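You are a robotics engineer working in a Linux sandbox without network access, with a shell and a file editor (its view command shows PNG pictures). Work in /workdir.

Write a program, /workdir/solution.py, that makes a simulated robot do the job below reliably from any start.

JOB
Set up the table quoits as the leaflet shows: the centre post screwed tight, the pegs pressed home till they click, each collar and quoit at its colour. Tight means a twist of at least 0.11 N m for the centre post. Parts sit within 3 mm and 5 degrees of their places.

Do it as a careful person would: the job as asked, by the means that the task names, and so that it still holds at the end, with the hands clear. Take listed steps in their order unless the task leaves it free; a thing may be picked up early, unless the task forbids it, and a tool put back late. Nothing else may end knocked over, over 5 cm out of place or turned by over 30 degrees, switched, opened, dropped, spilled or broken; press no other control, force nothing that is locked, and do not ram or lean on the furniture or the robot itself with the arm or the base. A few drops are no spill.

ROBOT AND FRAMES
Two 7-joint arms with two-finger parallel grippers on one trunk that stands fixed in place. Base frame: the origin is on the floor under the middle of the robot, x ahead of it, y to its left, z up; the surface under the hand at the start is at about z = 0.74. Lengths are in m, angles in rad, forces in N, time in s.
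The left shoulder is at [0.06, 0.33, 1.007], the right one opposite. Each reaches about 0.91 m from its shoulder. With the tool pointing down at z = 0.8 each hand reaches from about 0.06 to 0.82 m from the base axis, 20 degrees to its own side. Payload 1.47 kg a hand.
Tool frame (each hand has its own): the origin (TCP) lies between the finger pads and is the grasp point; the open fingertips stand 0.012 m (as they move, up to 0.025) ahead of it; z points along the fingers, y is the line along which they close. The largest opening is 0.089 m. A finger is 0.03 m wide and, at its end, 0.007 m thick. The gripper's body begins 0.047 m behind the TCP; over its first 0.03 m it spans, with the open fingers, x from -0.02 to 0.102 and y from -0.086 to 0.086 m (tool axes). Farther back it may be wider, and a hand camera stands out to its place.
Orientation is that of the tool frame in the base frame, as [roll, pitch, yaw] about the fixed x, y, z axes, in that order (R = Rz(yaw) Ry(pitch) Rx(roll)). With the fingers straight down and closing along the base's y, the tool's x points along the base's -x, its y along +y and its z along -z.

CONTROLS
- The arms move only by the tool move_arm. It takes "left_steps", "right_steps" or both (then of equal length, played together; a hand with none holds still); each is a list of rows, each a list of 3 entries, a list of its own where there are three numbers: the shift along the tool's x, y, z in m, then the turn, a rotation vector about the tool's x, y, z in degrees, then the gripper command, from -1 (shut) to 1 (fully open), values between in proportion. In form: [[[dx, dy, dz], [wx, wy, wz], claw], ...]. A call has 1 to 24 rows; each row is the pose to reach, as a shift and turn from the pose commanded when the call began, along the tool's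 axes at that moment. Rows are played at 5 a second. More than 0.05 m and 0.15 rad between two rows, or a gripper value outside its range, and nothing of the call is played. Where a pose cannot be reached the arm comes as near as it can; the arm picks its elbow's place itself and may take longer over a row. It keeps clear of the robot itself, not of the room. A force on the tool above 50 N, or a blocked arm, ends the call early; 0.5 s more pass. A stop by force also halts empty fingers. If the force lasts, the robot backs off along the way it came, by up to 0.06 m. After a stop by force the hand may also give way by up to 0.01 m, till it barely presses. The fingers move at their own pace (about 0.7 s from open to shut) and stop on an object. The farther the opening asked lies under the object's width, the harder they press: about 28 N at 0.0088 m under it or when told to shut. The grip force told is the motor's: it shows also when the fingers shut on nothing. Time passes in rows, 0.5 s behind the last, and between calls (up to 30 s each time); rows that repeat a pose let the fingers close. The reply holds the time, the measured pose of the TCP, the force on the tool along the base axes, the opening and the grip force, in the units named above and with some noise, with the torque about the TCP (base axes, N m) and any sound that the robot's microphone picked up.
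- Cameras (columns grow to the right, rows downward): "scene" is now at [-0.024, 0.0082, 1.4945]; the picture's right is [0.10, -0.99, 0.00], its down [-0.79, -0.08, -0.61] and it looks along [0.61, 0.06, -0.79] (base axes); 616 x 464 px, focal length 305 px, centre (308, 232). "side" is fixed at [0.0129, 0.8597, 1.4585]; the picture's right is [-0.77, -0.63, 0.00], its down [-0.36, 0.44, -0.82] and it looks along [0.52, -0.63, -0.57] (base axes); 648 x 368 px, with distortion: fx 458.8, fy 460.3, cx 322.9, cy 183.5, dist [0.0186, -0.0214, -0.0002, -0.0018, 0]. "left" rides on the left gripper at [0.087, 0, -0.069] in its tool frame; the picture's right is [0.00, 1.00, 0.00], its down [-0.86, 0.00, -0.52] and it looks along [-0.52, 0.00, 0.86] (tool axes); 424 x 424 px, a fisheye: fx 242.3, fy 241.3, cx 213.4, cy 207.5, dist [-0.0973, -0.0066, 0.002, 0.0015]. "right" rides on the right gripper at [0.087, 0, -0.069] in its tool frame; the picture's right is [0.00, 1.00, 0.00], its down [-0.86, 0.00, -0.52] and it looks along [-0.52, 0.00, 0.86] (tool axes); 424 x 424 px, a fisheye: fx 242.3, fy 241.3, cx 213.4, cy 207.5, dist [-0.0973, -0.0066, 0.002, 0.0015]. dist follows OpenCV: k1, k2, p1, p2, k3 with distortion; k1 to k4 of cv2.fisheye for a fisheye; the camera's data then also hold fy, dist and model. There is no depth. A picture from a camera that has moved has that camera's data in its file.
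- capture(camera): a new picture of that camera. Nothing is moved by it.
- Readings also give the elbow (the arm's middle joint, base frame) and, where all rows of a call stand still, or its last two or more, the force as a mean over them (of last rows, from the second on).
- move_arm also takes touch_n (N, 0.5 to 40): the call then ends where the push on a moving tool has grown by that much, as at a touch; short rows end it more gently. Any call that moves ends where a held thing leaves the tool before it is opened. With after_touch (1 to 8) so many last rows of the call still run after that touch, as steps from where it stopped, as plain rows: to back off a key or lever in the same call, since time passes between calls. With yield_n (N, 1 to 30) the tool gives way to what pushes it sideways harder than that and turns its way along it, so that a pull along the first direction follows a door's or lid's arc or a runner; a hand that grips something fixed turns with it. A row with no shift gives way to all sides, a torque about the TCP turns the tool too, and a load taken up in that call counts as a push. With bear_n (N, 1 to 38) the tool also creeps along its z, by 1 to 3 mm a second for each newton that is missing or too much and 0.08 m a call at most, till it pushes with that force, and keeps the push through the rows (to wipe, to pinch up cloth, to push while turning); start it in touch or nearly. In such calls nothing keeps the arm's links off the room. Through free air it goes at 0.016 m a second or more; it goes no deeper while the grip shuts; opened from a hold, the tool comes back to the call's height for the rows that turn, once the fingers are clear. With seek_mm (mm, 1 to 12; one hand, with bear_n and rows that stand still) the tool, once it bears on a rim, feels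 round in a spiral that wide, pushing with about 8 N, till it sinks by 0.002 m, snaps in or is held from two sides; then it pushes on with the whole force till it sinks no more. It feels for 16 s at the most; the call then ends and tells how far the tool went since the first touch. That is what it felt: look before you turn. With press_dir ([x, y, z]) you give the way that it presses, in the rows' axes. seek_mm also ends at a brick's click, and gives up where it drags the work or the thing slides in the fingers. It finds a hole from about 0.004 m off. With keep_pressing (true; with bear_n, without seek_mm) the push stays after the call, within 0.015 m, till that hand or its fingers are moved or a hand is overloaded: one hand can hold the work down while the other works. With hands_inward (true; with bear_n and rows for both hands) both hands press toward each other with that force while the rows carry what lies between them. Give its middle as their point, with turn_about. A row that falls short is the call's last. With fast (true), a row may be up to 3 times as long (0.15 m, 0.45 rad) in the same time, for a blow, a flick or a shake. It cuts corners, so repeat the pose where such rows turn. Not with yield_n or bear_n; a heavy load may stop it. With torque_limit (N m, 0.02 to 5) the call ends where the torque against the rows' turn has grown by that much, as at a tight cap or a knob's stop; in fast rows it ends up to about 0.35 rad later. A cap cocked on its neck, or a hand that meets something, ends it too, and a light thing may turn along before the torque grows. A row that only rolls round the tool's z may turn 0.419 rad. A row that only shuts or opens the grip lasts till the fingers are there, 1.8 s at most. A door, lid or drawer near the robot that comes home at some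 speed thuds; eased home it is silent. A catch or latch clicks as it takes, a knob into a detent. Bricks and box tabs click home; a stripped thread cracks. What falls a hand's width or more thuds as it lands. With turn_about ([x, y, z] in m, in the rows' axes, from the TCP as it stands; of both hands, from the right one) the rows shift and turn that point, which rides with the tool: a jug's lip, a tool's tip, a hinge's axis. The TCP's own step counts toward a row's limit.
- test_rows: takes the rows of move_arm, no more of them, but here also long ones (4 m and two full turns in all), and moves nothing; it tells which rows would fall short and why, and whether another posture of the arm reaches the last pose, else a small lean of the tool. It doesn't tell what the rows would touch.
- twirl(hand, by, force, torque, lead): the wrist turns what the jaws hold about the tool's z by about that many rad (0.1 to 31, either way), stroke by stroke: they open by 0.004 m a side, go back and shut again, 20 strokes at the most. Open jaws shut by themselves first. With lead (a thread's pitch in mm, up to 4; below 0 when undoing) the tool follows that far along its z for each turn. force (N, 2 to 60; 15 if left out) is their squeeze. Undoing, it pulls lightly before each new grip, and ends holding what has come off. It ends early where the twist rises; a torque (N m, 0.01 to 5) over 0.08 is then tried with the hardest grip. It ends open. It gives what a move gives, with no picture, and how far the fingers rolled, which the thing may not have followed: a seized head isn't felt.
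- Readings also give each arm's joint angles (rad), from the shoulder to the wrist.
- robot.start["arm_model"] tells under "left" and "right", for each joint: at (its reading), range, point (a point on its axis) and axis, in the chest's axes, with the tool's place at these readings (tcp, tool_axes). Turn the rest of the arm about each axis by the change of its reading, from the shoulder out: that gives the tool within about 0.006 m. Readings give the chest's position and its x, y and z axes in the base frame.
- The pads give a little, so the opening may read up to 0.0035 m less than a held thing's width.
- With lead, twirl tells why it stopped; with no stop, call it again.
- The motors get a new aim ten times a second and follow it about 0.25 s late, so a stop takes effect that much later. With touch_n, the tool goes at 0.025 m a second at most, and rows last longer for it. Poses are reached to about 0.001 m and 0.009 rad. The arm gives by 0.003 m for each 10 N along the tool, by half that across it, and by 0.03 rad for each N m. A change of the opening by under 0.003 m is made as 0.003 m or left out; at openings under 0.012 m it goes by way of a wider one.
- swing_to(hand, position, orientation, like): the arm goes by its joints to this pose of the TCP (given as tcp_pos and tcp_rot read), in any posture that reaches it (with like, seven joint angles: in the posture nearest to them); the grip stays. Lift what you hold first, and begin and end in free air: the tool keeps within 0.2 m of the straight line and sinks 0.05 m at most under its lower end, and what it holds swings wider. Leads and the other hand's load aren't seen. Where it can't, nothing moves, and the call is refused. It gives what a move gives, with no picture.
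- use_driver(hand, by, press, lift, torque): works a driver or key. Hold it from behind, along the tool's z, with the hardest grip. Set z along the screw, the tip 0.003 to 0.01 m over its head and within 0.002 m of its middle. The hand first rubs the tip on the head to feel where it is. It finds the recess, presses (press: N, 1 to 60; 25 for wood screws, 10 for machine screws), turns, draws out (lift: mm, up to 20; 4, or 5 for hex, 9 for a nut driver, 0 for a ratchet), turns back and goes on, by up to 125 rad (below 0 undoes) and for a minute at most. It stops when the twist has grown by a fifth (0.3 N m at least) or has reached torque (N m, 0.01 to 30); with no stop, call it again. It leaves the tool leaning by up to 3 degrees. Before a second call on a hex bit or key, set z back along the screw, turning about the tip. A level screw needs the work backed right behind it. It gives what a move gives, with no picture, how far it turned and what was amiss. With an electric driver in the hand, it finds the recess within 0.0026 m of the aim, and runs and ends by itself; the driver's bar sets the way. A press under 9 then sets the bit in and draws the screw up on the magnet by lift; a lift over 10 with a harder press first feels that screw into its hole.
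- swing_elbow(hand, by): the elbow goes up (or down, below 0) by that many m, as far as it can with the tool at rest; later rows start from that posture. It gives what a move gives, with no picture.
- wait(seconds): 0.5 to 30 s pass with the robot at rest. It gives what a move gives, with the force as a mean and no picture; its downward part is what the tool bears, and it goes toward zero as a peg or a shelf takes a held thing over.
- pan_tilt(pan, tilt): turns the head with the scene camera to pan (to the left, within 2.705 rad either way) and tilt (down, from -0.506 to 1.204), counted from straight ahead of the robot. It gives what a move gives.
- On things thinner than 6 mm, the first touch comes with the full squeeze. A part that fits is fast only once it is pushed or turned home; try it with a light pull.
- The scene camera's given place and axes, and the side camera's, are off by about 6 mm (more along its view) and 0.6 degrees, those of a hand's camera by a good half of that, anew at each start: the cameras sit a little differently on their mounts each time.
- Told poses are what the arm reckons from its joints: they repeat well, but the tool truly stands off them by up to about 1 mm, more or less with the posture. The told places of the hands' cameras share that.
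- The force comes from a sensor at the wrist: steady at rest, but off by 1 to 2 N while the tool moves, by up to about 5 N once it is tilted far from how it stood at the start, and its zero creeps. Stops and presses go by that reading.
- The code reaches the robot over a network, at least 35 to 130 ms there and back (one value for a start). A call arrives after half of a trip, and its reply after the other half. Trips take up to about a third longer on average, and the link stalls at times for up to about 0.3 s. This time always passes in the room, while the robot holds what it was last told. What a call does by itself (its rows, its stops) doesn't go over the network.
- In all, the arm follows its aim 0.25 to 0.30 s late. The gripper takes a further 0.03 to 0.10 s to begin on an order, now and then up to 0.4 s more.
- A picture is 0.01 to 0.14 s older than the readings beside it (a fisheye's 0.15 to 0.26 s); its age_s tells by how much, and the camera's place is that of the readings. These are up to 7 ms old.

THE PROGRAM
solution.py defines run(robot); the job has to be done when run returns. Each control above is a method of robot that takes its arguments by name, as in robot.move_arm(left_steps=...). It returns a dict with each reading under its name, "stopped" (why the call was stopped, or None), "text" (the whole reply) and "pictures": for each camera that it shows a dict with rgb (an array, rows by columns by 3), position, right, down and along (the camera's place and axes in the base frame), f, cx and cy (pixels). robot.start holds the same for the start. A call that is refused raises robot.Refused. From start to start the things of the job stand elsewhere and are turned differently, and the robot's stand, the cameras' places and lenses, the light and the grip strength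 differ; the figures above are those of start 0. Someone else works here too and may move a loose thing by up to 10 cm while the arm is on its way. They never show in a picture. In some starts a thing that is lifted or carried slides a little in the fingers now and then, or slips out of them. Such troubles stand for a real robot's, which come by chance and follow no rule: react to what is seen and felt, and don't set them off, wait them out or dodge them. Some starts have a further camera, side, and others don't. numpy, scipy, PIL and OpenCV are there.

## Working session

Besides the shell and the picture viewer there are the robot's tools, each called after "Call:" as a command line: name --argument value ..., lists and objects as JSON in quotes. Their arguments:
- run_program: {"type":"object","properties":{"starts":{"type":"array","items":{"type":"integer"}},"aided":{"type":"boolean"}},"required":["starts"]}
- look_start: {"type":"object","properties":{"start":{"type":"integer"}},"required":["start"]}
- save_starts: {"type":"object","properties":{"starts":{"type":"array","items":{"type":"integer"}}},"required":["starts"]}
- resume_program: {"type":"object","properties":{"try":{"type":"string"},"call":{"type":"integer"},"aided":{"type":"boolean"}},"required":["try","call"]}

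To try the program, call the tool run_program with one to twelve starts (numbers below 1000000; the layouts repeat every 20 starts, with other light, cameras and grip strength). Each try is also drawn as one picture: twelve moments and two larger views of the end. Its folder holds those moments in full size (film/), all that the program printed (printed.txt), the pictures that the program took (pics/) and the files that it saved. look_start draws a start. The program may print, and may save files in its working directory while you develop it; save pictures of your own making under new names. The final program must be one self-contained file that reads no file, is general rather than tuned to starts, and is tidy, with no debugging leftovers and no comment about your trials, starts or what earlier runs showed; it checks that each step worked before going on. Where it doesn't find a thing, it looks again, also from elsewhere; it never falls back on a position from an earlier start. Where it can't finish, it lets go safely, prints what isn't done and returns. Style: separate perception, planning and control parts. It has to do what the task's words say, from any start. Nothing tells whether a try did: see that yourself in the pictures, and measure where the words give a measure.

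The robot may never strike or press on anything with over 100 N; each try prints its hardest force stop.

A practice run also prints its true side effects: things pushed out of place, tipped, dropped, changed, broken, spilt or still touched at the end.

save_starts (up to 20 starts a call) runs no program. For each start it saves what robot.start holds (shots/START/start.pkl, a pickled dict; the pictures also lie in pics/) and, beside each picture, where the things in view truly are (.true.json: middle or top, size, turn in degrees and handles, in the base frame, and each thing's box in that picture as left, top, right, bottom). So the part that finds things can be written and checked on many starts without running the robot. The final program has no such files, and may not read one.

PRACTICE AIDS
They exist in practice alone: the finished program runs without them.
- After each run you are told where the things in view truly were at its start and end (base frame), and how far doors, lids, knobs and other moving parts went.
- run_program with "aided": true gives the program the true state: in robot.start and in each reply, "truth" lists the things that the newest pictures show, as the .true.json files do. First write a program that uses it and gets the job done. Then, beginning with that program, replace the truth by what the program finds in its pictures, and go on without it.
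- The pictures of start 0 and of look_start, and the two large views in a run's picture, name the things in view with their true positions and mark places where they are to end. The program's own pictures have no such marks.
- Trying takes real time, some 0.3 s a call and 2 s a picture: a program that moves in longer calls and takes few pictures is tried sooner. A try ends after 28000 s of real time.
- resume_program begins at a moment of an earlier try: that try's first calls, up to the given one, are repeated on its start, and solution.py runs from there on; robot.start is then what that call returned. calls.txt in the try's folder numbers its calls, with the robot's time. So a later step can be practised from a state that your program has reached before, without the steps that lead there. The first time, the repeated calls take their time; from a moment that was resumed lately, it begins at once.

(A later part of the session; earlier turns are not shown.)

```bash
cd /workdir; cat src/60_job.py
```

```text
# ----------------------------------------------------------------------------
# The job
# ----------------------------------------------------------------------------

ATTEMPTS = 9
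STROKE = 4.6                       # how far the wrist turns the post at a time
# Where the foot of a peg is tried round its seat, the nearest places first.
DABS = np.vstack([circle(0.0018 * ring, count=max(6 * ring, 1)) for ring in range(4)])


class Job(Handler):
    def height_over_seat(self, arm):
        return arm.held_pose[2, 3] - self.scene.target(arm.part)[2, 3]

    def overhead(self, part):
        """How high over its seat a part clears everything."""
        return OVERHEAD - underside(part.shape, self.scene.target(part))

    def relay(self, part):
        """Put a part down where a hand can take it on to its seat; else clear away what is beside it, or drag it."""
        scene, lying_at = self.scene, part.pose
        for rough in (False, True):
            for place in resting_places(scene, part) if can_be_taken(scene, part, rough) else []:
                def choose(hands):
                    return transfer(scene, part, place, hands, rough)

                part.pose = place
                onward = transfer(scene, part, scene.target(part))
                part.pose = lying_at
                if onward and choose(HANDS):
                    arm = self.fetch(part, choose)
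                    return arm and self.put_down(arm, place)
        other = in_the_way(scene, part)
        if other is None or any(can_be_taken(scene, part, rough) for rough in (False, True)):
            return self.drag(part)
        self.relay(other)

    def take(self, part):
        """The arm that holds a part so that it can bring it to its seat."""
        def choose(hands):
            return transfer(self.scene, part, self.scene.target(part), hands)

        for arm in self.arms.values():
            ready = arm.part is part and placing(self.scene, part, arm.hand, arm.on_part, self.scene.target(part))
            if arm.part is not None and (not ready or arm.misses > (1 if isinstance(part.shape, Stick) else 0)):
                self.put_aside(arm)
        for _ in range(6):
            if part.pose is None:
                raise Setback("the %s is not in sight" % part.name)
            if part.held:
                return self.holder(part)
            if choose(HANDS):
                self.fetch(part, choose)
            else:
                self.relay(part)
        raise Setback("the %s does not come to hand" % part.name)

    def lower(self, arm, goal, entered):
        """Lower the held part until it is at most so high above its seat; feel round where it meets a rim."""
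        arm.feel(shifted(goal, -0.001 * UP), 4)
        for radius_mm in (4, 8):
            if self.height_over_seat(arm) > entered:
                arm.seek(radius_mm, 8)
        if self.height_over_seat(arm) > entered:
            arm.misses += 1
            raise Setback("the %s did not go in" % arm.part.name)

    def leave(self, arm):
        """Let go of a part at its seat, and look whether it has stayed there."""
        part = arm.part
        part.placings += 1
        arm.ease()
        arm.release(arm.opening + 0.012)
        self.scene.book(part, True)
        self.withdraw(arm)
        view = arm.look()
        if not self.scene.track_cross([view]):
            raise Setback("the cross is not where it was")
        self.scene.check_seat(part, [view])
        if part.pose is None:
            raise Setback("the %s does not seem to be at its place" % part.name)

    def lay_upper_bar(self, part):
        arm = self.take(part)
        self.lower(arm, self.hover(arm, (0.08, 0.031)), 0.003)
        self.leave(arm)

    def stand_post(self, part):
        arm = self.take(part)
        self.lower(arm, self.hover(arm, (0.07, 0.022)), 0.008)
        self.leave(arm)

    def run_down(self, arm):
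        """Turn the post with the fingers, bearing down on it so that the cross stays put; True once it gets stiff."""
        arm.set_opening(0.0)
        if abs(arm.opening - POST.width) > 0.005:
            self.scene.book(self.scene.post, False)
            raise Setback("the fingers did not meet the centre post")
        arm.bear(10)
        stiff = arm.roll(STROKE, torque_limit=0.08)
        arm.ease()
        arm.set_opening(0.034)
        return stiff

    def tighten(self, arm, start, push):
        """Turn the post under the palm, which bears more twist than the fingers; gives the twist that it stands."""
        unloaded = arm.reading("torque")[2]
        if not arm.feel(shifted(start, -0.04 * UP), 3):
            raise Setback("the palm did not meet the centre post")
        arm.bear(push)
        arm.roll(STROKE - 0.5, torque_limit=1.7 * TIGHT)
        arm.bear(push)
        twists = [0.0, 0.0]
        while len(twists) < 9 and min(twists[-2:]) < 2 * TIGHT:
            arm.step(roll=0.05)
            twists.append(arm.reading("torque")[2] - unloaded)
        arm.ease()
        return np.median(twists[-3:])

    def screw_post(self, post):
        arm = min(self.arms.values(), key=lambda arm: strain(arm.hand, post.pose @ hand_on(POST, 0.0, 0.0)))
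        heading = bearing(arm.hand, post.pose[:3, 3]) + STROKE / 2
        on_post = hand_on(POST, heading, 0.0)
        arm.asked = 0.04
        self.travel(arm, shifted(on_post, post.pose[:3, 3] + 0.05 * UP))
        if not self.scene.track_cross([arm.look()]):
            raise Setback("the cross is not where it was")
        start = shifted(on_post, post.pose[:3, 3])

        def return_stroke():
            if arm.pose[2, 3] < start[2, 3] - 0.01:
                self.rise(arm, 0.008)
            arm.roll(arm.coordinates[3] - heading)
            arm.move(start)

        arm.move(shifted(start, 0.03 * UP))
        if arm.feel(start, 4):
            raise Setback("the fingers touched something above the centre post")
        for _ in range(5):
            stiff = self.run_down(arm)
            return_stroke()
            if stiff:
                break
        for push in (28, 28, 32, 36, 36, 36, 36, 36):
            post.fast = self.tighten(arm, start, push) > 1.6 * TIGHT
            if post.fast:
                return self.withdraw(arm)
            return_stroke()
        raise Setback("the centre post does not get tight")

    def press(self, arm, deepest):
        """Push straight down until there is a click; True if there was one."""
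        clicks = self.link.clicks
        for _ in range(24):
            if self.link.clicks > clicks or arm.force[2] > 38.5 or arm.pose[2, 3] < deepest:
                break
            arm.lean_in(0.003)
        arm.ease()
        return self.link.clicks > clicks

    def gauge(self, arm, goal):
        """Touch the cross beside the hole to learn just how high the held peg's foot is; gives the corrected goal."""
        scene, level = self.scene, shifted(goal, TENON * UP)
        outward = 0.014 * unit((scene.target(arm.part) - scene.cross.pose)[:3, 3] * (1, 1, 0))
        aside = max(outward, -outward, key=lambda by: clearance(shifted(level, by), 0.02, scene.spheres(arm.part)))
        arm.move(shifted(arm.aim, aside))
        if not arm.feel(shifted(goal, aside - 0.006 * UP), 4):
            arm.misses += 1
            raise Setback("the %s did not meet the cross" % arm.part.name)
        error = (self.height_over_seat(arm) - TENON) * UP
        arm.on_part = inverse(shifted(arm.held_pose, -error)) @ arm.pose
        self.rise(arm, 0.005)
        return shifted(goal, error)

    def find_hole(self, arm, goal):
        """Dab the held peg on the cross until it sinks in; rubbing would drag the cross and swing the peg."""
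        clicks, unloaded = self.link.clicks, arm.force[2]
        for offset in DABS:
            above = shifted(goal, offset + (TENON + 0.005) * UP)
            arm.move(above)
            arm.trim(above)
            arm.feel(shifted(goal, offset - 0.001 * UP), 4)
            if self.link.clicks > clicks or self.height_over_seat(arm) < TENON - 0.002:
                return
        if not arm.is_held_back(unloaded):
            arm.misses += 1
            raise Setback("the %s did not go in" % arm.part.name)

    def insert_peg(self, peg):
        """The camera hardly tells how far a peg has sunk between the pads, so it stays high until it is gauged."""
        arm = self.take(peg)
        goal = self.gauge(arm, self.hover(arm, (self.overhead(peg), TENON + 0.036)))
        clicks = self.link.clicks
        self.find_hole(arm, goal)
        peg.fast = self.link.clicks > clicks or self.press(arm, goal[2, 3] - 0.004)
        self.leave(arm)

    def press_home(self, peg):
        """Press on the top of a peg with the shut fingertips. One that is low and stands the full push is home too."""
        way = touching(self.scene, peg, apply(peg.pose, (0, 0, PEG.height / 2)))
        if way is None:
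            raise Setback("no hand gets to the top of the %s" % peg.name)
        hand, goal, _ = way
        arm = self.arms[hand]
        arm.asked = 0.0
        self.travel(arm, shifted(goal, 0.025 * UP))
        if not arm.feel(shifted(goal, -0.003 * UP), 3):
            self.scene.book(peg, False)
            raise Setback("the fingertips did not meet the %s" % peg.name)
        peg.fast = self.press(arm, goal[2, 3] - 0.004) or arm.pose[2, 3] < goal[2, 3] + TENON / 2
        self.withdraw(arm)
        if not peg.fast:
            raise Setback("the %s does not go home" % peg.name)

    def thread_ring(self, ring):
        arm = self.take(ring)
        goal = self.hover(arm, (self.overhead(ring),))
        if isinstance(ring.shape, Quoit):
            arm.move(shifted(goal, 0.02 * UP))
            arm.trim(shifted(goal, 0.02 * UP))
        self.lower(arm, goal, 0.04)
        self.leave(arm)

    def to_do(self):
        """What is left of the leaflet's steps, in their order, as (words, action, part)."""
        scene = self.scene
        steps = [(scene.upper.seated, "lay the %s", self.lay_upper_bar, scene.upper),
                 (scene.post.seated, "stand the %s on the cross", self.stand_post, scene.post),
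                 (scene.post.fast, "screw the %s tight", self.screw_post, scene.post)]
        for peg in scene.pegs:
            steps += [(peg.seated, "put in the %s", self.insert_peg, peg),
                      (peg.fast, "press home the %s", self.press_home, peg)]
        steps += [(ring.seated, "put on the %s", self.thread_ring, ring) for ring in scene.collars + scene.quoits]
        return [(words % part.name, action, part) for done, words, action, part in steps if not done]

    def recover(self, part):
        """After a setback: take the hands up and see how things stand."""
        if part in self.scene.loose() and part.pose is not None:
            self.scene.mirages.append(part.pose)
        for arm in self.arms.values():
            arm.ease()
            if arm.part is None and arm.asked == 0:
                arm.set_opening(arm.opening + 0.012)
            self.withdraw(arm)
            self.park(arm)
        if not (part.held and self.look_for_cross(self.holder(part))):
            self.survey(part)

    def next_step(self):
        return (self.to_do() or [("inspect the set", None, self.scene.cross)])[0]

    def work(self):
        """Do the steps; after a setback, look round and take up the first one that is not done."""
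        attempts, troubled = collections.Counter(), False
        while True:
            words, action, part = self.next_step()
            attempts[words] += 1
            if attempts[words] > ATTEMPTS:
                raise Setback("%d attempts to %s have failed" % (ATTEMPTS, words))
            try:
                if troubled:
                    self.recover(part)
                    troubled = False
                    words, action, part = self.next_step()
                if action:
                    action(part)
                elif self.inspect():
                    return
            except Setback as setback:
                print("Setback while trying to %s: %s." % (words, setback))
                troubled = True

    def finish(self):
        """Lay down whatever is still held, and take the hands away."""
        for arm in sorted(self.arms.values(), key=lambda arm: arm.part is None):
            for _ in range(3):
                try:
                    arm.ease()
                    self.withdraw(arm)
                    if arm.part is not None:
                        self.put_aside(arm)
                    self.park(arm)
                    break
                except Setback as setback:
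                    print("Setback while taking the %s hand away: %s." % (arm.hand, setback))


def run(robot):
    job = Job(robot)
    try:
        job.get_bearings()
        job.work()
    except Exception as reason:
        print("Stopped: %s." % reason)
    job.finish()
    left = [words for words, _, _ in job.to_do()]
    print("Not done: %s." % "; ".join(left) if left else "The table quoits are set up.")
```

```bash
cd /workdir; cat src/55_skills.py; cat src/50_control.py
```

```text
# ----------------------------------------------------------------------------
# Control: looking round, fetching and carrying
# ----------------------------------------------------------------------------

# Where the cameras look, as (x, y, heading, tilt). The slanting views show the sticks clear of their rack.
DOWN, SLANT = CAMERA_TILT, CAMERA_TILT + 0.26
SURVEY = {"right": [(0.56, -0.38, 1.0, DOWN), (0.56, -0.1, -0.7, DOWN)],
          "left": [(0.6, 0.57, -0.7, DOWN), (0.52, 0.45, -0.9, SLANT), (0.62, 0.37, -1.0, DOWN),
                   (0.52, 0.3, 1.0, SLANT), (0.56, 0.13, 0.7, DOWN)]}
WIDER_SURVEY = {"right": [(0.48, -0.52, 0.7, DOWN), (0.7, -0.45, 0.7, DOWN), (0.68, -0.2, -0.7, DOWN),
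                          (0.5, -0.25, -0.9, SLANT), (0.5, 0.0, -0.6, SLANT)],
                "left": [(0.48, 0.7, -0.6, DOWN), (0.72, 0.66, -0.4, DOWN), (0.76, 0.45, -0.5, DOWN),
                         (0.66, 0.22, 0.7, DOWN), (0.45, 0.35, 1.1, DOWN)]}
# How a camera looks at the lower bar, as (height, heading from the shoulder's line, tilt).
CALIBRATION = [(0.96, 1.6, 0.0), (0.96, 0.8, DOWN), (0.95, 0.0, 0.0), (0.96, -1.6, 0.0), (0.99, -2.4, 0.0)]
PARKED_JOINTS = (-0.59, -0.4, 0.0, 2.3, 0.0, 1.23, -0.59)


class Handler:
    """Both arms at the table, and what they know of it."""

    def __init__(self, robot):
        self.link = Link(robot)
        self.arms = {hand: Arm(self.link, hand) for hand in HANDS}
        self.scene = Scene()

    def _go(self, arm, pose):
        arm.follow(route(arm.hand, arm.coordinates, pose, arm.opening, self.scene.spheres(arm.part), arm.load))

    def park(self, arm):
        pose = hand_pose((0.36, 1.6 * SHOULDER[arm.hand][1], 1.0), 0.0)
        if distance(arm.pose, pose) > 0.02:
            self._go(arm, pose)
            arm.unwind(PARKED_JOINTS)

    def travel(self, arm, pose):
        """Take a hand over everything to a pose, with the other one out of the way."""
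        for other in self.arms.values():
            if other is not arm:
                self.park(other)
        if arm.wound_up:
            self.park(arm)
        self._go(arm, pose)

    def rise(self, arm, height):
        arm.move(within_reach(arm.hand, shifted(arm.pose, height * UP)))

    def holder(self, part):
        return next((arm for arm in self.arms.values() if arm.part is part), None)

    def look_at(self, arm, point, height, heading, tilt):
        """A view of a point; None where the hand cannot go."""
        pose = viewpoint(self.scene, arm.hand, np.asarray(point), height, heading, tilt)
        if pose is None:
            return None
        if arm.part is None:
            arm.asked = FULL_OPENING
        self.travel(arm, pose)
        return arm.look()

    def overview(self, spots):
        views = [self.look_at(self.arms[hand], (x, y, TABLE), 1.04, heading, tilt)
                 for hand in spots for x, y, heading, tilt in spots[hand]]
        return [view for view in views if view]

    def calibrate(self, arm):
        """Learn how a hand's camera sits from views of the lower bar all round."""
        for _ in range(3):
            middle = self.scene.cross.pose[:3, 3]
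            views = [self.look_at(arm, middle, height, bearing(arm.hand, middle) + heading, tilt)
                     for height, heading, tilt in CALIBRATION]
            views = [view for view in views if view]
            if len(views) >= 3:
                mount, pose, match = calibrate(views, self.scene.cross.shape, self.scene.cross.pose)
                if match > 0.6:
                    arm.camera.mount = mount
                    self.scene.move_cross(pose)
                    return
            self.look_for_cross(arm)
        raise Setback("the %s camera's views of the lower bar do not agree" % arm.hand)

    def get_bearings(self):
        """Find the leaflet, the trays and the lower bar, calibrate the cameras, and find the parts."""
        for arm in self.arms.values():
            self.park(arm)
        views = self.overview(SURVEY)
        if not self.scene.find_cross(Plan(views)):
            views += self.overview(WIDER_SURVEY)
            if not self.scene.find_cross(Plan(views)):
                raise Setback("the lower bar is not in sight")
        self.scene.read_surroundings(Plan(views))
        for arm in self.arms.values():
            self.calibrate(arm)
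        plan = Plan(views)
        self.scene.read_surroundings(plan)
        self.scene.find_parts(plan)

    def survey(self, part):
        """Find the cross and the parts anew; look from more places if the one that is wanted is in doubt."""
        scene, views = self.scene, []
        if not scene.post.seated:
            scene.book(scene.upper, False)
        for spots in (SURVEY, WIDER_SURVEY):
            views += self.overview(spots)
            plan = Plan(views)
            found = scene.find_cross(plan)
            if found:
                scene.read_surroundings(plan)
                scene.review(views, slack=0.0015)
                scene.find_parts(plan, last_look=spots is WIDER_SURVEY)
                if part.pose is not None and part.trust > 0.55:
                    return
        if not found:
            raise Setback("the cross is not in sight")

    def look_for_cross(self, arm):
        """Find the cross anew with one hand; False if it is not in sight."""
        views = []
        for x, y, heading in ((0.62, 0.05, 0.0), (0.55, -0.05, -0.6), (0.55, 0.15, 0.6)):
            views += self.overview({arm.hand: [(x, y, bearing(arm.hand, np.array([x, y, 0])) + heading, 0.3)]})
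            if views and self.scene.find_cross(Plan(views)):
                return True
        return False

    def inspect(self):
        """Look at the cross from all round; True if every part is at its seat."""
        middle, views = self.scene.cross.pose[:3, 3], []
        for hand, arm in self.arms.items():
            views += [self.look_at(arm, middle, 1.0, bearing(hand, middle) + heading, 0.15) for heading in (-1.3, 1.3)]
        views = [view for view in views if view]
        if len(views) < 2 or not self.scene.track_cross(views):
            raise Setback("the cross is not where it was")
        self.scene.review(views)
        return not self.scene.loose()

    def _track(self, arm, part):
        if not self.scene.track(part, arm.look()):
            raise Setback("the %s is not where it was" % part.name)

    def fetch(self, part, choose):
        """Pick a part up by the grasp that choose(hands) gives, and lift it.

        Gives the arm, or None where a closer look at the part calls for another plan.
        """
        def hover(height):
            return within_reach(arm.hand, shifted(part.pose @ grasp.on_part, height * UP))

        grasp = choose(HANDS)
        arm = self.arms[grasp.hand]
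        arm.asked = FULL_OPENING
        high = OVERHEAD - lowest_point(part.pose @ grasp.on_part, grasp.opening, NO_SPHERES)
        self.travel(arm, hover(max(high, 0.07)))
        self._track(arm, part)
        grasp = choose([arm.hand])
        if grasp is None:
            return None
        arm.set_opening(grasp.opening)
        self.travel(arm, hover(0.03))
        self._track(arm, part)
        goal = part.pose @ grasp.on_part
        if not np.allclose(goal[:3, :3], arm.pose[:3, :3], atol=0.3):
            return None
        arm.move(hover(0.022))
        part.missed.append(goal)
        if arm.feel(goal, 4):
            if arm.pose[2, 3] > goal[2, 3] + 0.003:
                raise Setback("the fingers touched something above the %s" % part.name)
            arm.step(0.001 * UP)
        arm.grip(part)
        arm.move(shifted(arm.pose, 0.02 * UP))
        part.missed.pop()
        self.check_grip(arm, arm.look())
        return arm

    def check_grip(self, arm, view):
        arm.on_part = inverse(fit_held(arm.part.shape, arm.held_pose, view)) @ arm.pose

    def hover(self, arm, heights):
        """Bring the held part down to each height above its seat, looking at it and at the cross every time.

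        Gives the hand's pose for letting go.
        """
        part, scene = arm.part, self.scene
        way = placing(scene, part, arm.hand, arm.on_part, scene.target(part))
        if way is None:
            raise Setback("the %s hand cannot bring the %s to its place" % (arm.hand, part.name))

        def goal(height):
            return shifted(scene.target(part) @ frame(turn=way.spin * UP) @ arm.on_part, height * UP)

        for height in heights:
            if height == heights[0]:
                self.travel(arm, within_reach(arm.hand, goal(height)))
            else:
                arm.move(goal(height + way.drop))
            view = arm.look()
            self.check_grip(arm, view)
            if not scene.track_cross([view]):
                raise Setback("the cross is not where it was")
            arm.trim(goal(height + way.drop * (height != heights[0])))
        return goal(way.drop)

    def let_go(self, arm):
        """Open the fingers and take them up clear of everything."""
        arm.release(arm.opening + 0.012)
        self.withdraw(arm)

    def withdraw(self, arm):
        height = OVERHEAD - lowest_point(arm.pose, arm.opening, arm.load)
        if height > 0:
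            self.rise(arm, height)

    def put_down(self, arm, place):
        """Lay the held part on the table at a pose."""
        part = arm.part
        way = placing(self.scene, part, arm.hand, arm.on_part, place)
        if way is None:
            raise Setback("the %s hand cannot put the %s down" % (arm.hand, part.name))
        goal = place @ frame(turn=way.spin * UP) @ arm.on_part
        self.travel(arm, shifted(goal, 0.03 * UP))
        arm.feel(shifted(goal, -0.008 * UP), 4)
        self.let_go(arm)
        part.pose = place

    def drag(self, part):
        """Draw a flat part to a better place with the shut fingertips, and look where it has got to."""
        way = None if isinstance(part.shape, Stick) or is_on_side(part.pose) else dragging(self.scene, part)
        if way is None:
            raise Setback("no hand can take the %s" % part.name)
        hand, goal, end = way
        arm = self.arms[hand]
        arm.asked = 0.0
        self.travel(arm, shifted(goal, 0.025 * UP))
        hooked = not isinstance(part.shape, Collar)
        touched = arm.feel(goal if hooked else shifted(goal, -0.003 * UP), 3)
        if arm.pose[2, 3] > goal[2, 3] + 0.004:
            raise Setback("the fingertips touched something above the %s" % part.name)
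        if touched and not hooked:
            arm.bear(6)
        arm.feel(shifted(end, (arm.aim - goal)[:3, 3]), 12)
        arm.ease()
        self.withdraw(arm)
        self.survey(part)

    def put_aside(self, arm):
        """Lay the held part on any free piece of the table."""
        for place in resting_places(self.scene, arm.part):
            if placing(self.scene, arm.part, arm.hand, arm.on_part, place):
                return self.put_down(arm, place)
        raise Setback("there is no room to put the %s down" % arm.part.name)


# ----------------------------------------------------------------------------
# Control: one arm with its hand and camera
# ----------------------------------------------------------------------------

class Link:
    """The robot, its latest readings, and how many clicks it has heard."""

    def __init__(self, robot):
        self.robot = robot
        self.readings = robot.start
        self.clicks = 0

    def call(self, control, **arguments):
        try:
            reply = getattr(self.robot, control)(**arguments)
        except self.robot.Refused as refusal:
            raise Setback("%s was refused: %s" % (control, refusal))
        if "left_tcp_pos" in reply:
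            self.readings = reply
        for line in reply["text"].splitlines():
            self.clicks += line.startswith("heard") and ("snap" in line or "click" in line)
        return reply


class Arm:
    def __init__(self, link, hand):
        self.link, self.hand = link, hand
        self.camera = Camera()
        self.aim = self.pose           # the commanded pose, which the robot does not tell
        self.asked = self.opening
        self.part = None
        self.on_part = None            # the hand's pose in the frame of the held part
        self.misses = 0                # how often that part has failed to go in with this grip

    def reading(self, name):
        return np.array(self.link.readings["%s_%s" % (self.hand, name)])

    @property
    def pose(self):
        pose = frame(self.reading("tcp_pos"))
        pose[:3, :3] = Rotation.from_euler("xyz", self.reading("tcp_rot")).as_matrix()
        return pose

    @property
    def opening(self):
        return float(self.reading("gripper_width"))

    @property
    def force(self):
        return self.reading("force")

    @property
    def coordinates(self):
        wrist = self.reading("joint angles")[6] * (1 if self.hand == "left" else -1)
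        return coordinates(self.aim, bearing(self.hand, self.aim[:3, 3]) + wrist)

    @property
    def wound_up(self):
        """Whether the shoulder has turned round behind the upper arm, where its range soon ends."""
        return abs(self.reading("joint angles")[2]) > np.pi / 2

    @property
    def held_pose(self):
        return self.pose @ inverse(self.on_part)

    @property
    def load(self):
        """The spheres of the held part in the tool frame."""
        return carried(inverse(self.on_part), self.part.shape.spheres) if self.part else NO_SPHERES

    def _play(self, rows, **options):
        """Play rows of (shift, turn) in the tool's axes; gives why the call stopped, or None."""
        claw = float(np.clip(2 * self.asked / FULL_OPENING - 1, -1, 1))
        steps = [[[float(v) for v in shift], [float(v) for v in np.degrees(turn)], claw] for shift, turn in rows]
        stopped = self.link.call("move_arm", **{self.hand + "_steps": steps}, **options)["stopped"]
        self.aim = self.pose if stopped else self.aim @ frame(*rows[-1])
        if self.part is not None:
            self.part.pose = self.held_pose
            if self.opening < span(self.part.shape, self.on_part) - 0.008:
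                lost, _ = self.part, self.forget_part()
                lost.pose = None
                raise Setback("the %s left the fingers" % lost.name)
        return stopped

    def _rows(self, poses):
        steps = [inverse(self.aim) @ pose for pose in poses]
        return [(step[:3, 3], Rotation.from_matrix(step[:3, :3]).as_rotvec()) for step in steps]

    def forget_part(self):
        if self.part is not None:
            self.part.held, self.part.views = False, []
        self.part, self.on_part, self.misses = None, None, 0

    def _sweep(self, waypoints):
        stride = 0.025 if self.part else 0.04
        poses, here = [], self.coordinates
        for there in waypoints:
            rows = max(np.linalg.norm((there - here)[:3]) / stride, np.linalg.norm((there - here)[3:]) / 0.125)
            if rows > 0.02 or there is waypoints[-1]:
                # The first and the last row of a stretch are half as long as the others.
                count = max(int(np.ceil(rows)), 1)
                shares = np.minimum((np.arange(count + 1) + 0.5) / count, 1)
                poses += [from_coordinates(here + share * (there - here)) for share in shares]
                here = there
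        poses += poses[-1:] * 2
        for first in range(0, len(poses), 24):
            stopped = self._play(self._rows(poses[first:first + 24]))
            if stopped:
                raise Setback("the %s arm was stopped: %s" % (self.hand, stopped))

    def follow(self, waypoints):
        """Go through free air by waypoints given as coordinates, and come to rest."""
        for remaining in (waypoints, waypoints[-1:]):
            self._sweep(remaining)
            off = inverse(self.aim) @ self.pose
            shift, turn = off[:3, 3], Rotation.from_matrix(off[:3, :3]).as_rotvec()
            if np.linalg.norm(shift) < 0.003 and np.linalg.norm(turn) < 0.03:
                self.aim = self.aim @ frame(0.25 * shift, 0.25 * turn)
                return
            self.aim = self.pose
        if np.linalg.norm(shift) > 0.015 or np.linalg.norm(turn) > 0.1:
            raise Setback("the %s arm fell short by %.3f m" % (self.hand, np.linalg.norm(shift)))

    def move(self, pose):
        self.follow([coordinates(pose, self.coordinates[3])])

    def trim(self, pose):
        """Come as near to a pose close by as the joints' steps allow."""
        for _ in range(3):
            error = pose[:3, 3] - self.pose[:3, 3]
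            turn = Rotation.from_matrix(pose[:3, :3] @ self.pose[:3, :3].T).magnitude()
            if np.linalg.norm(error[:2]) < 0.0005 and abs(error[2]) < 0.002 and turn < 0.012:
                return
            self.move(pose)

    def feel(self, pose, force):
        """Go slowly to a pose; True where something was touched on the way."""
        here, there = self.coordinates, coordinates(pose, self.coordinates[3])
        rows = max(np.linalg.norm((there - here)[:3]) / 0.004, abs(there - here)[3:].max() / 0.05)
        count = int(np.clip(rows, 1, 21)) + 1
        poses = [from_coordinates(values) for values in np.linspace(here, there, count + 1)[1:]]
        return self._play(self._rows(poses + poses[-1:] * 2), touch_n=force) is not None

    def step(self, shift=(0, 0, 0), roll=0.0):
        """A small step of the commanded pose, also under load; the forces are read at rest after it."""
        self._play([(self.aim[:3, :3].T @ shift, (0, 0, roll))] * 3)

    def _downward(self):
        return [float(v) for v in self.aim[:3, :3].T @ -UP]

    def seek(self, radius_mm, force):
        """Bear down and feel round for a hole."""
        self._play([((0, 0, 0), (0, 0, 0))] * 5, bear_n=force, seek_mm=radius_mm, press_dir=self._downward())
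        self.aim = self.pose

    def roll(self, angle, **options):
        """Turn the tool about its own axis; True where the twist ended the turn."""
        count = int(np.ceil(abs(angle) / (0.2 if "torque_limit" in options else 0.4)))
        return self._play([((0, 0, 0), (0, 0, angle * i / count)) for i in range(1, count + 1)], **options) is not None

    def unwind(self, joints):
        """Bring the arm back near these joint angles, with the hand ending where it is."""
        if abs(self.reading("joint angles") - joints).max() > 0.45:
            with contextlib.suppress(Setback):
                self.link.call("swing_to", hand=self.hand, like=list(joints), position=self.reading("tcp_pos").tolist(),
                               orientation=self.reading("tcp_rot").tolist())
            self.aim = self.pose

    def set_opening(self, opening):
        self.asked = min(opening, FULL_OPENING)
        self._play([((0, 0, 0), (0, 0, 0))])

    def lean_in(self, depth):
        """Aim deeper under load. The arm then gives outward, which a step toward the shoulder makes up for."""
        inward = unit((SHOULDER[self.hand] - self.pose[:3, 3]) * (1, 1, 0))
        self.step(depth * (0.3 * inward - UP) + np.clip(0.0003 * self.force * (1, 1, 0), -0.002, 0.002))

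    def bear(self, force):
        """Push straight down with about that force."""
        for _ in range(12):
            missing = force - self.force[2]
            if abs(missing) < 2:
                break
            self.lean_in(np.clip(0.0007 * missing, -0.008, 0.006))

    def ease(self):
        """Take a push back."""
        for _ in range(8):
            if self.force[2] < 2:
                break
            self.lean_in(-min(0.0007 * self.force[2], 0.008))
        self.aim = self.pose

    def is_held_back(self, unloaded):
        """Try the held part with a light pull, given the upward force read in free air; if it is caught, go back."""
        self.ease()
        self.step(0.006 * UP)
        caught = self.force[2] < unloaded - 1.0
        if caught:
            self.step(-0.006 * UP)
        return caught

    def grip(self, part):
        """Shut the fingers on a part. They centre it, and square it up unless they have caught it by its corners."""
        self.set_opening(0.0)
        held = inverse(self.pose) @ part.pose
        width = span(part.shape, inverse(held))
        if not -0.005 < self.opening - width < 0.003 + overhang(part.shape, inverse(held)):
            raise Setback("the fingers shut to %.4f m on the %s" % (self.opening, part.name))
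        if width == part.shape.width and self.opening < width + 0.0015:
            axis = unit(held[:3, 2] * (1, 0, 1))
            across = np.array([0.0, np.sign(held[1, 1]) if isinstance(part.shape, Bar) else 1.0, 0.0])
            held[:3, :3] = np.column_stack([np.cross(across, axis), across, axis])
        held[1, 3] = 0.0
        self.part, self.on_part, part.held = part, inverse(held), True
        part.pose = self.held_pose

    def release(self, opening):
        self.forget_part()
        self.set_opening(opening)

    def look(self):
        picture = self.link.call("capture", camera=self.hand)["pictures"][self.hand]
        return View(picture, self.camera, self.pose, self.opening)
```

```bash
cd /workdir; cat src/30_scene.py
```

```text
# ----------------------------------------------------------------------------
# Perception: what is where
# ----------------------------------------------------------------------------

class Part:
    """A part of the kit, with its seat in the frame of the cross and the part that must be there before it."""

    def __init__(self, name, shape, seat=None, base=None):
        self.name, self.shape, self.seat, self.base = name, shape, seat, base
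        self.pose = None
        self.held = False
        self.seated = False
        self.fast = False          # screwed tight or pressed home
        self.trust = 1.0           # in the find that gave the pose
        self.placings = 0
        self.views = []            # the views that show it where it now is
        self.missed = []           # the hand's poses at grasps that failed

    @property
    def spheres(self):
        return carried(self.pose, self.shape.spheres)


def on_deck(colour, shape, sunk=0.0):
    return frame((*SEATS[colour], Bar.height / 2 + shape.height / 2 - sunk))


class Scene:
    def __init__(self):
        self.cross = Part("lower bar", Cross(LOWER_BAR, None))
        self.upper = Part("upper bar", UPPER_BAR, np.eye(4))
        self.post = Part("centre post", POST, on_deck("white", POST), self.upper)
        self.pegs = [Part("peg for " + colour, PEG, on_deck(colour, PEG, TENON), self.post)
                     for colour in SEATS if colour != "white"]
        self.collars = [Part(colour + " collar", Collar(colour), on_deck(colour, Collar), stick)
                        for colour, stick in zip(SEATS, [*self.pegs, self.post])]
        self.quoits = [Part(colour + " quoit", Quoit(colour), on_deck(colour, Quoit), collar)
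                       for colour, collar in zip(SEATS, self.collars)]
        self.parts = [self.upper, self.post, *self.pegs, *self.collars, *self.quoits]
        self.leaflet = NO_SPHERES
        self.rack = NO_SPHERES
        self.pin = NO_SPHERES          # on which the post stands in its tray
        self.trays = np.zeros(Plan.size, bool)
        self.bare = np.zeros(Plan.size, bool)
        self.first_views = []      # the table before anything was moved
        self.mirages = []          # the poses from which a part could not be fetched

    def loose(self, parts=None):
        return [part for part in parts or self.parts if not part.seated and not part.held]

    def target(self, part):
        return self.cross.pose @ part.seat

    def spheres(self, *left_out):
        """Everything known that stands on the table or is held, but for the parts named."""
        parts = [part for part in [self.cross, *self.parts] if part.pose is not None and part not in left_out]
        return np.vstack([self.leaflet, self.rack, self.pin] + [part.spheres for part in parts])

    def hiding(self, *left_out):
        """The spheres that may hide a thing from a camera above the table."""
        return self.spheres(*left_out)[len(self.leaflet):]

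    def floor(self, points):
        """The height of what a thing would lie on at each point: the table, a tray, the cross or the rack."""
        heights = np.where(self.trays[Plan.index(points)], TRAY, TABLE)
        for top, spheres in ((DECK, self.cross.spheres), (RACK, self.rack)):
            apart = np.linalg.norm(np.asarray(points)[:, None, :2] - spheres[:, :2], axis=2)
            heights[(apart < 0.0052).any(1)] = top
        return heights

    def is_bare(self, points):
        return self.bare[Plan.index(points)].all()

    def move_cross(self, pose):
        self.cross.pose = shifted(pose, (DECK - Bar.height / 2 - pose[2, 3]) * UP)
        for part in self.parts:
            if part.seated:
                part.pose = self.target(part)

    def book(self, part, seated):
        """Note that a part is at its seat, or that it is not."""
        if seated or part.seated:
            part.pose, part.views = self.target(part) if seated else None, []
        part.seated = seated
        self.cross.shape = Cross(LOWER_BAR, UPPER_BAR if self.upper.seated else None)

    def read_surroundings(self, plan):
        """Map the trays, the bare table top and the leaflet."""
        self.bare = plan.bare
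        self.trays = np.zeros(Plan.size, bool)
        for patch in plan.trays:
            self.trays |= plan.filled(cv2.boxPoints(cv2.minAreaRect(patch.astype(np.float32))), 0.009)
        if plan.leaflet is not None:
            hull = cv2.convexHull(plan.leaflet.astype(np.float32))[:, 0]
            corners = np.column_stack([hull, np.full(len(hull), TABLE)])
            # Its foot is the line of support, facing the robot, along which the outline runs longest.
            feet = []
            for yaw in np.radians(np.arange(-35, 36)):
                local = apply(frame(turn=-yaw * UP), corners)
                front = local[local[:, 0] < local[:, 0].min() + 0.012]
                feet.append((np.ptp(front[:, 1]) - 5 * np.ptp(front[:, 0]), yaw, front))
            _, yaw, front = max(feet, key=lambda foot: foot[0])
            middle = (front[:, 1].min() + front[:, 1].max()) / 2
            sheet = grid([0], middle + np.arange(-0.23, 0.24, 0.02), np.arange(0, 0.3, 0.02))
            sheet[:, 0] = 0.3 * sheet[:, 2] + front[:, 0].min() + 0.012
            self.leaflet = balls(apply(frame(TABLE * UP, yaw * UP), sheet), 0.012)

    def track_cross(self, views, reach=8):
        """Update the cross from views that show it about where it was."""
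        spheres = self.hiding(self.cross, *[self.upper] * self.upper.seated)
        fit = Fit(self.cross.shape, self.cross.pose, views, flat(0.01, 0.05, 0.0003), spheres, reach)
        if fit.match < 0.5 or fit.confirmed < 40:
            return False
        self.move_cross(fit.pose)
        return True

    def find_cross(self, plan):
        known = self.cross.pose
        for guess in plan.lying(self.cross.shape):
            self.move_cross(guess)
            if self.track_cross(nearest_views(plan.views, guess, 1), reach=10):
                return True
        self.cross.pose = known
        if known is not None:
            self.move_cross(known)
        return False

    def check_seat(self, part, views, slack=0.0):
        """Book a part as at its seat or not, if the views tell. One that lies just beside it keeps its pose."""
        ring = isinstance(part.shape, (Collar, Quoit))
        if isinstance(part.shape, Stick):
            spread, aside, above = flat(0.002, 0, 0.005, 0.05), 0.0045, TENON
        elif isinstance(part.shape, Bar):
            spread, aside, above = flat(0.003, 0.02, 0.003, 0.04), 0.003, 0.003
        else:
            # A quoit has play round its collar; it is laid again while there is hope of doing better.
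            limit = min(0.003, 0.0017 + 0.0004 * part.placings) if isinstance(part.shape, Quoit) else 0.003
            spread, aside, above = flat(0.004), limit, 0.003
        target, spheres = self.target(part), self.hiding(part, self.cross, self.upper)
        fit = Fit(part.shape, target, views, spread, spheres, 7)
        off = (fit.pose - target)[:3, 3]
        if fit.expected < 25:
            return
        # Wood shows poorly on wood, so it takes clear evidence to change the belief about a stick.
        needed = 0.65 if isinstance(part.shape, Stick) and not part.seated else 0.47
        if fit.match > needed or ring and fit.match > 0.3 and colour_share(part.shape, fit.pose, views, spheres) > 0.85:
            in_place = np.hypot(*off[:2]) < aside + slack and abs(off[2]) < above + slack
            self.book(part, bool(in_place and lean_of(fit.pose) < 0.14))
            if isinstance(part.shape, Quoit) and not part.seated:
                part.pose, part.views = fit.pose, views
        elif not ring or colour_share(part.shape, target, views, spheres) < 0.6:
            self.book(part, False)

    def review(self, views, slack=0.0):
        """Check which parts are at their seats. What has been made fast or built upon stays there."""
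        for part in self.parts:
            settled = part.fast or any(other.seated for other in self.parts if other.base is part)
            if not part.held and not settled and (part.base is None or part.base.seated):
                self.check_seat(part, nearest_views(views, self.target(part), 3), slack)

    def _fit_lying(self, shape, guess, views, spheres, reach):
        long = isinstance(shape, (Bar, Fallen))
        spread = np.array([0.01, 0.01, 0.005, 0.15, 0.04, 0.05]) if isinstance(shape, Bar) else \
            np.array([0.008, 0.008, 0.005, 0, 0.1, 0.2]) if long else flat(0.008, 0, 0.005, 0.15)
        fit = Fit(shape, guess, views, spread, spheres, reach)
        if lean_of(fit.pose) > 0.2 and lean_of(guess) > 0.1:
            return fit
        # Most things lie level; on even ground it takes strong evidence to think otherwise, the more so on wood.
        floors = self.floor(carried(fit.pose, shape.spheres))
        underside = fit.pose[2, 3] - shape.height / 2
        even = np.ptp(floors) == 0 and floors[0] - 0.01 < underside < max(floors[0], TRAY) + 0.008
        height = floors[0] if even else min((TABLE, TRAY, DECK, RACK), key=lambda floor: abs(floor - underside))
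        level = frame((*fit.pose[:2, 3], height + shape.height / 2), yaw_of(fit.pose) * UP)
        lying = Fit(shape, level, views, flat(0.008, spread[5]), spheres, 4)
        evidence = 0.04 if not even else 0.15 if height <= TRAY else 0.3
        return lying if lying.match > fit.match - evidence else fit

    def fit_loose(self, part, guess, views, reach=8):
        """Fit a loose part; None where the views do not bear it out."""
        spheres = self.hiding(part)
        if is_on_side(guess):
            level = guess @ inverse(ON_SIDE)
            fits = [self._fit_lying(Fallen(part.shape), level @ frame(turn=yaw * UP), views, spheres, reach)
                    for yaw in ((0, np.pi) if isinstance(part.shape, Stick) else (0,))]
            fit = max(fits, key=lambda fit: fit.match)
            fit.pose = fit.pose @ ON_SIDE
        elif isinstance(part.shape, Stick):
            fit = Fit(part.shape, guess, views, flat(0.008, 0, 0.0005, 0.004), spheres, reach)
        else:
            fit = self._fit_lying(part.shape, guess, views, spheres, reach)
        plausible = TABLE < fit.pose[2, 3] < DECK + 0.04 and abs(lean_of(fit.pose) - lean_of(guess)) < 0.8
        # Against its rack a peg shows little more than its top, which will do if it is just where expected.
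        confirmed = isinstance(part.shape, Stick) and not is_on_side(guess) and distance(fit.pose, guess) < 0.004
        return fit if plausible and fit.match >= (0.25 if confirmed else 0.5) else None

    def trust(self, fit):
        """The merit of a fit, less for each time that a part could not be fetched from there."""
        return fit.merit - 0.12 * sum(distance(fit.pose, pose) < 0.02 for pose in self.mirages)

    def best_fit(self, part, guesses, views):
        """The most trusted fit from some guesses, or the first that is good enough."""
        best = None
        for guess in guesses:
            fit = self.fit_loose(part, guess, nearest_views(views, guess, 4 if isinstance(part.shape, Stick) else 2), 9)
            if fit and not is_buried(carried(fit.pose, part.shape.spheres), self.cross.spheres):
                best = max(best or fit, fit, key=self.trust)
                if self.trust(best) > 0.7:
                    break
        return best

    def track(self, part, view):
        """Update a loose part from a new view; False where that shows it to be no longer about where it was."""
        alone = self.fit_loose(part, part.pose, [view])
        if alone is None:
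            return view.sees(part.spheres[:, :3], self.hiding(part)).mean() < 0.3
        joint = self.fit_loose(part, alone.pose, nearest_views(part.views, part.pose, 2) + [view], reach=4)
        agreed = joint and distance(joint.pose, alone.pose) < 0.004 and joint.match > 0.8 * alone.match
        part.pose, part.views = (joint.pose, joint.views) if agreed else (alone.pose, alone.views)
        return True

    def find_flat(self, part, plan):
        """Find a bar or a ring that lies flat."""
        fit = self.best_fit(part, plan.lying(part.shape, 6), plan.views)
        if fit and fit.merit > 0.45:
            part.pose, part.views, part.trust = fit.pose, fit.views, self.trust(fit)

    def find_fallen(self, part, plan, last_look):
        """Find a stick or a collar on its side. Rims and trims look alike, but they show in the first views too."""
        shape, before, spheres, found = Fallen(part.shape), Plan(self.first_views), self.hiding(part), []
        guesses = plan.lying(shape, 10, TABLE + 0.002, ~plan.near(self.cross.spheres, 0.008), before)
        guesses += plan.lying(shape, 10, DECK, plan.near(self.cross.spheres, 0.004), before)
        guesses += plan.lying(shape, 5, RACK, plan.near(self.rack, 0.008), before)
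        for guess in guesses:
            fit = self.fit_loose(part, guess @ ON_SIDE, nearest_views(plan.views, guess, 3), 9)
            if fit and not is_buried(carried(fit.pose, part.shape.spheres), spheres):
                earlier = Fit(shape, fit.pose @ inverse(ON_SIDE), nearest_views(before.views, guess, 3),
                              flat(0.002, 0.02), reach=3)
                contrast = relief(part.shape, fit.pose, nearest_views(plan.views, guess, 4), spheres)
                fit.merit -= 0.3 * earlier.match + 0.15 * ramp(contrast, 0.32, 0.17)
                if self.trust(fit) > 0.55 or last_look and fit.merit > 0.36:
                    found.append(fit)
        fit = max(found, key=self.trust, default=None)
        if fit and (part.pose is None or self.trust(fit) > part.trust):
            part.pose, part.views, part.trust = fit.pose, fit.views, self.trust(fit)

    def footings(self, shape, place):
        """The heights at which the foot of an upright stick may be; one that was dropped can stand on the rack."""
        floor = self.floor([place])[0]
        if not len(self.rack):
            return [RACK - TENON if shape is PEG else floor]
        if not len(around(self.rack, place, 0.008)):
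            return [floor]
        return [RACK - TENON, RACK] if shape is PEG else [RACK]

    def find_standing(self, plan):
        """Find the sticks that stand off the cross; the nearest peg gets the first seat."""
        wanted = self.loose([self.post, *self.pegs])
        found = []
        for place in plan.standing(~plan.near(self.cross.spheres, 0.025)):
            for shape, part in {part.shape: part for part in wanted}.items():
                for foot in self.footings(shape, place):
                    guess = frame((*place, foot + shape.height / 2))
                    guesses = [guess] + [shifted(guess, by) for by in circle(0.005, count=4)]
                    fit = self.best_fit(part, guesses, plan.views)
                    if fit and (fit.merit > 0.6 or self.trust(fit) > 0.5):
                        found.append((shape, fit))
        kept = []
        for shape, fit in sorted(found, key=lambda entry: -self.trust(entry[1])):
            room = sum(part.shape is shape for part in wanted) - sum(kind is shape for kind, _ in kept)
            if room and all(distance(fit.pose, other.pose) > 0.02 for _, other in kept):
                kept.append((shape, fit))
        for shape, fit in sorted(kept, key=lambda entry: distance(entry[1].pose, self.cross.pose)):
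            part = next(part for part in wanted if part.shape is shape and part.pose is None)
            part.pose, part.views = fit.pose, fit.views

    def find_holders(self):
        """Place the pin and the rack by the post and the pegs, while these still stand there."""
        if self.post.pose is not None and not len(self.pin):
            self.pin = balls(grid(*self.post.pose[:2, 3:], TRAY + np.array([0.003, 0.007, 0.011])), 0.0035)
        row = np.array([peg.pose[:3, 3] for peg in self.loose(self.pegs) if peg.pose is not None])
        if len(row) == len(self.pegs):
            along = np.linalg.svd(row - row.mean(0))[2][0]
            rack = frame((*row.mean(0)[:2], RACK - 0.004), np.arctan2(along[1], along[0]) * UP)
            top = grid(np.linspace(-0.096, 0.096, 28), np.linspace(-0.011, 0.011, 4), [0])
            self.rack = carried(rack, balls(top, 0.004))

    def find_parts(self, plan, last_look=False):
        """Forget where the loose parts were, and find them anew; at the last look a doubtful find will do."""
        for part in self.loose():
            part.pose, part.views, part.trust = None, [], 1.0
        if self.loose([self.post, *self.pegs]):
            self.find_standing(plan)
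            self.find_holders()
        for part in self.loose([self.upper, *self.collars, *self.quoits]):
            self.find_flat(part, plan)
        for part in self.loose([self.post, *self.pegs, *self.collars]):
            if self.first_views and (part.pose is None or part.trust < 0.65):
                self.find_fallen(part, plan, last_look)
        self.first_views = self.first_views or list(plan.views)


def is_buried(own, others):
    """Whether a thing would lie inside or under others; all are given as spheres."""
    inside = np.linalg.norm(own[:, None, :2] - others[:, :2], axis=2) < others[:, 3] + 0.004
    return (inside & (own[:, 2:3] < others[:, 2] + others[:, 3] + 0.004)).any(1).mean() > 0.3


def nearest_views(views, pose, count):
    """The views that show a place best."""
    points = pose[:3, 3] + circle(0.02, count=8)
    return sorted(views, key=lambda view: distance(view.pose, pose) / (view.sees(points).mean() + 0.01))[:count]
```

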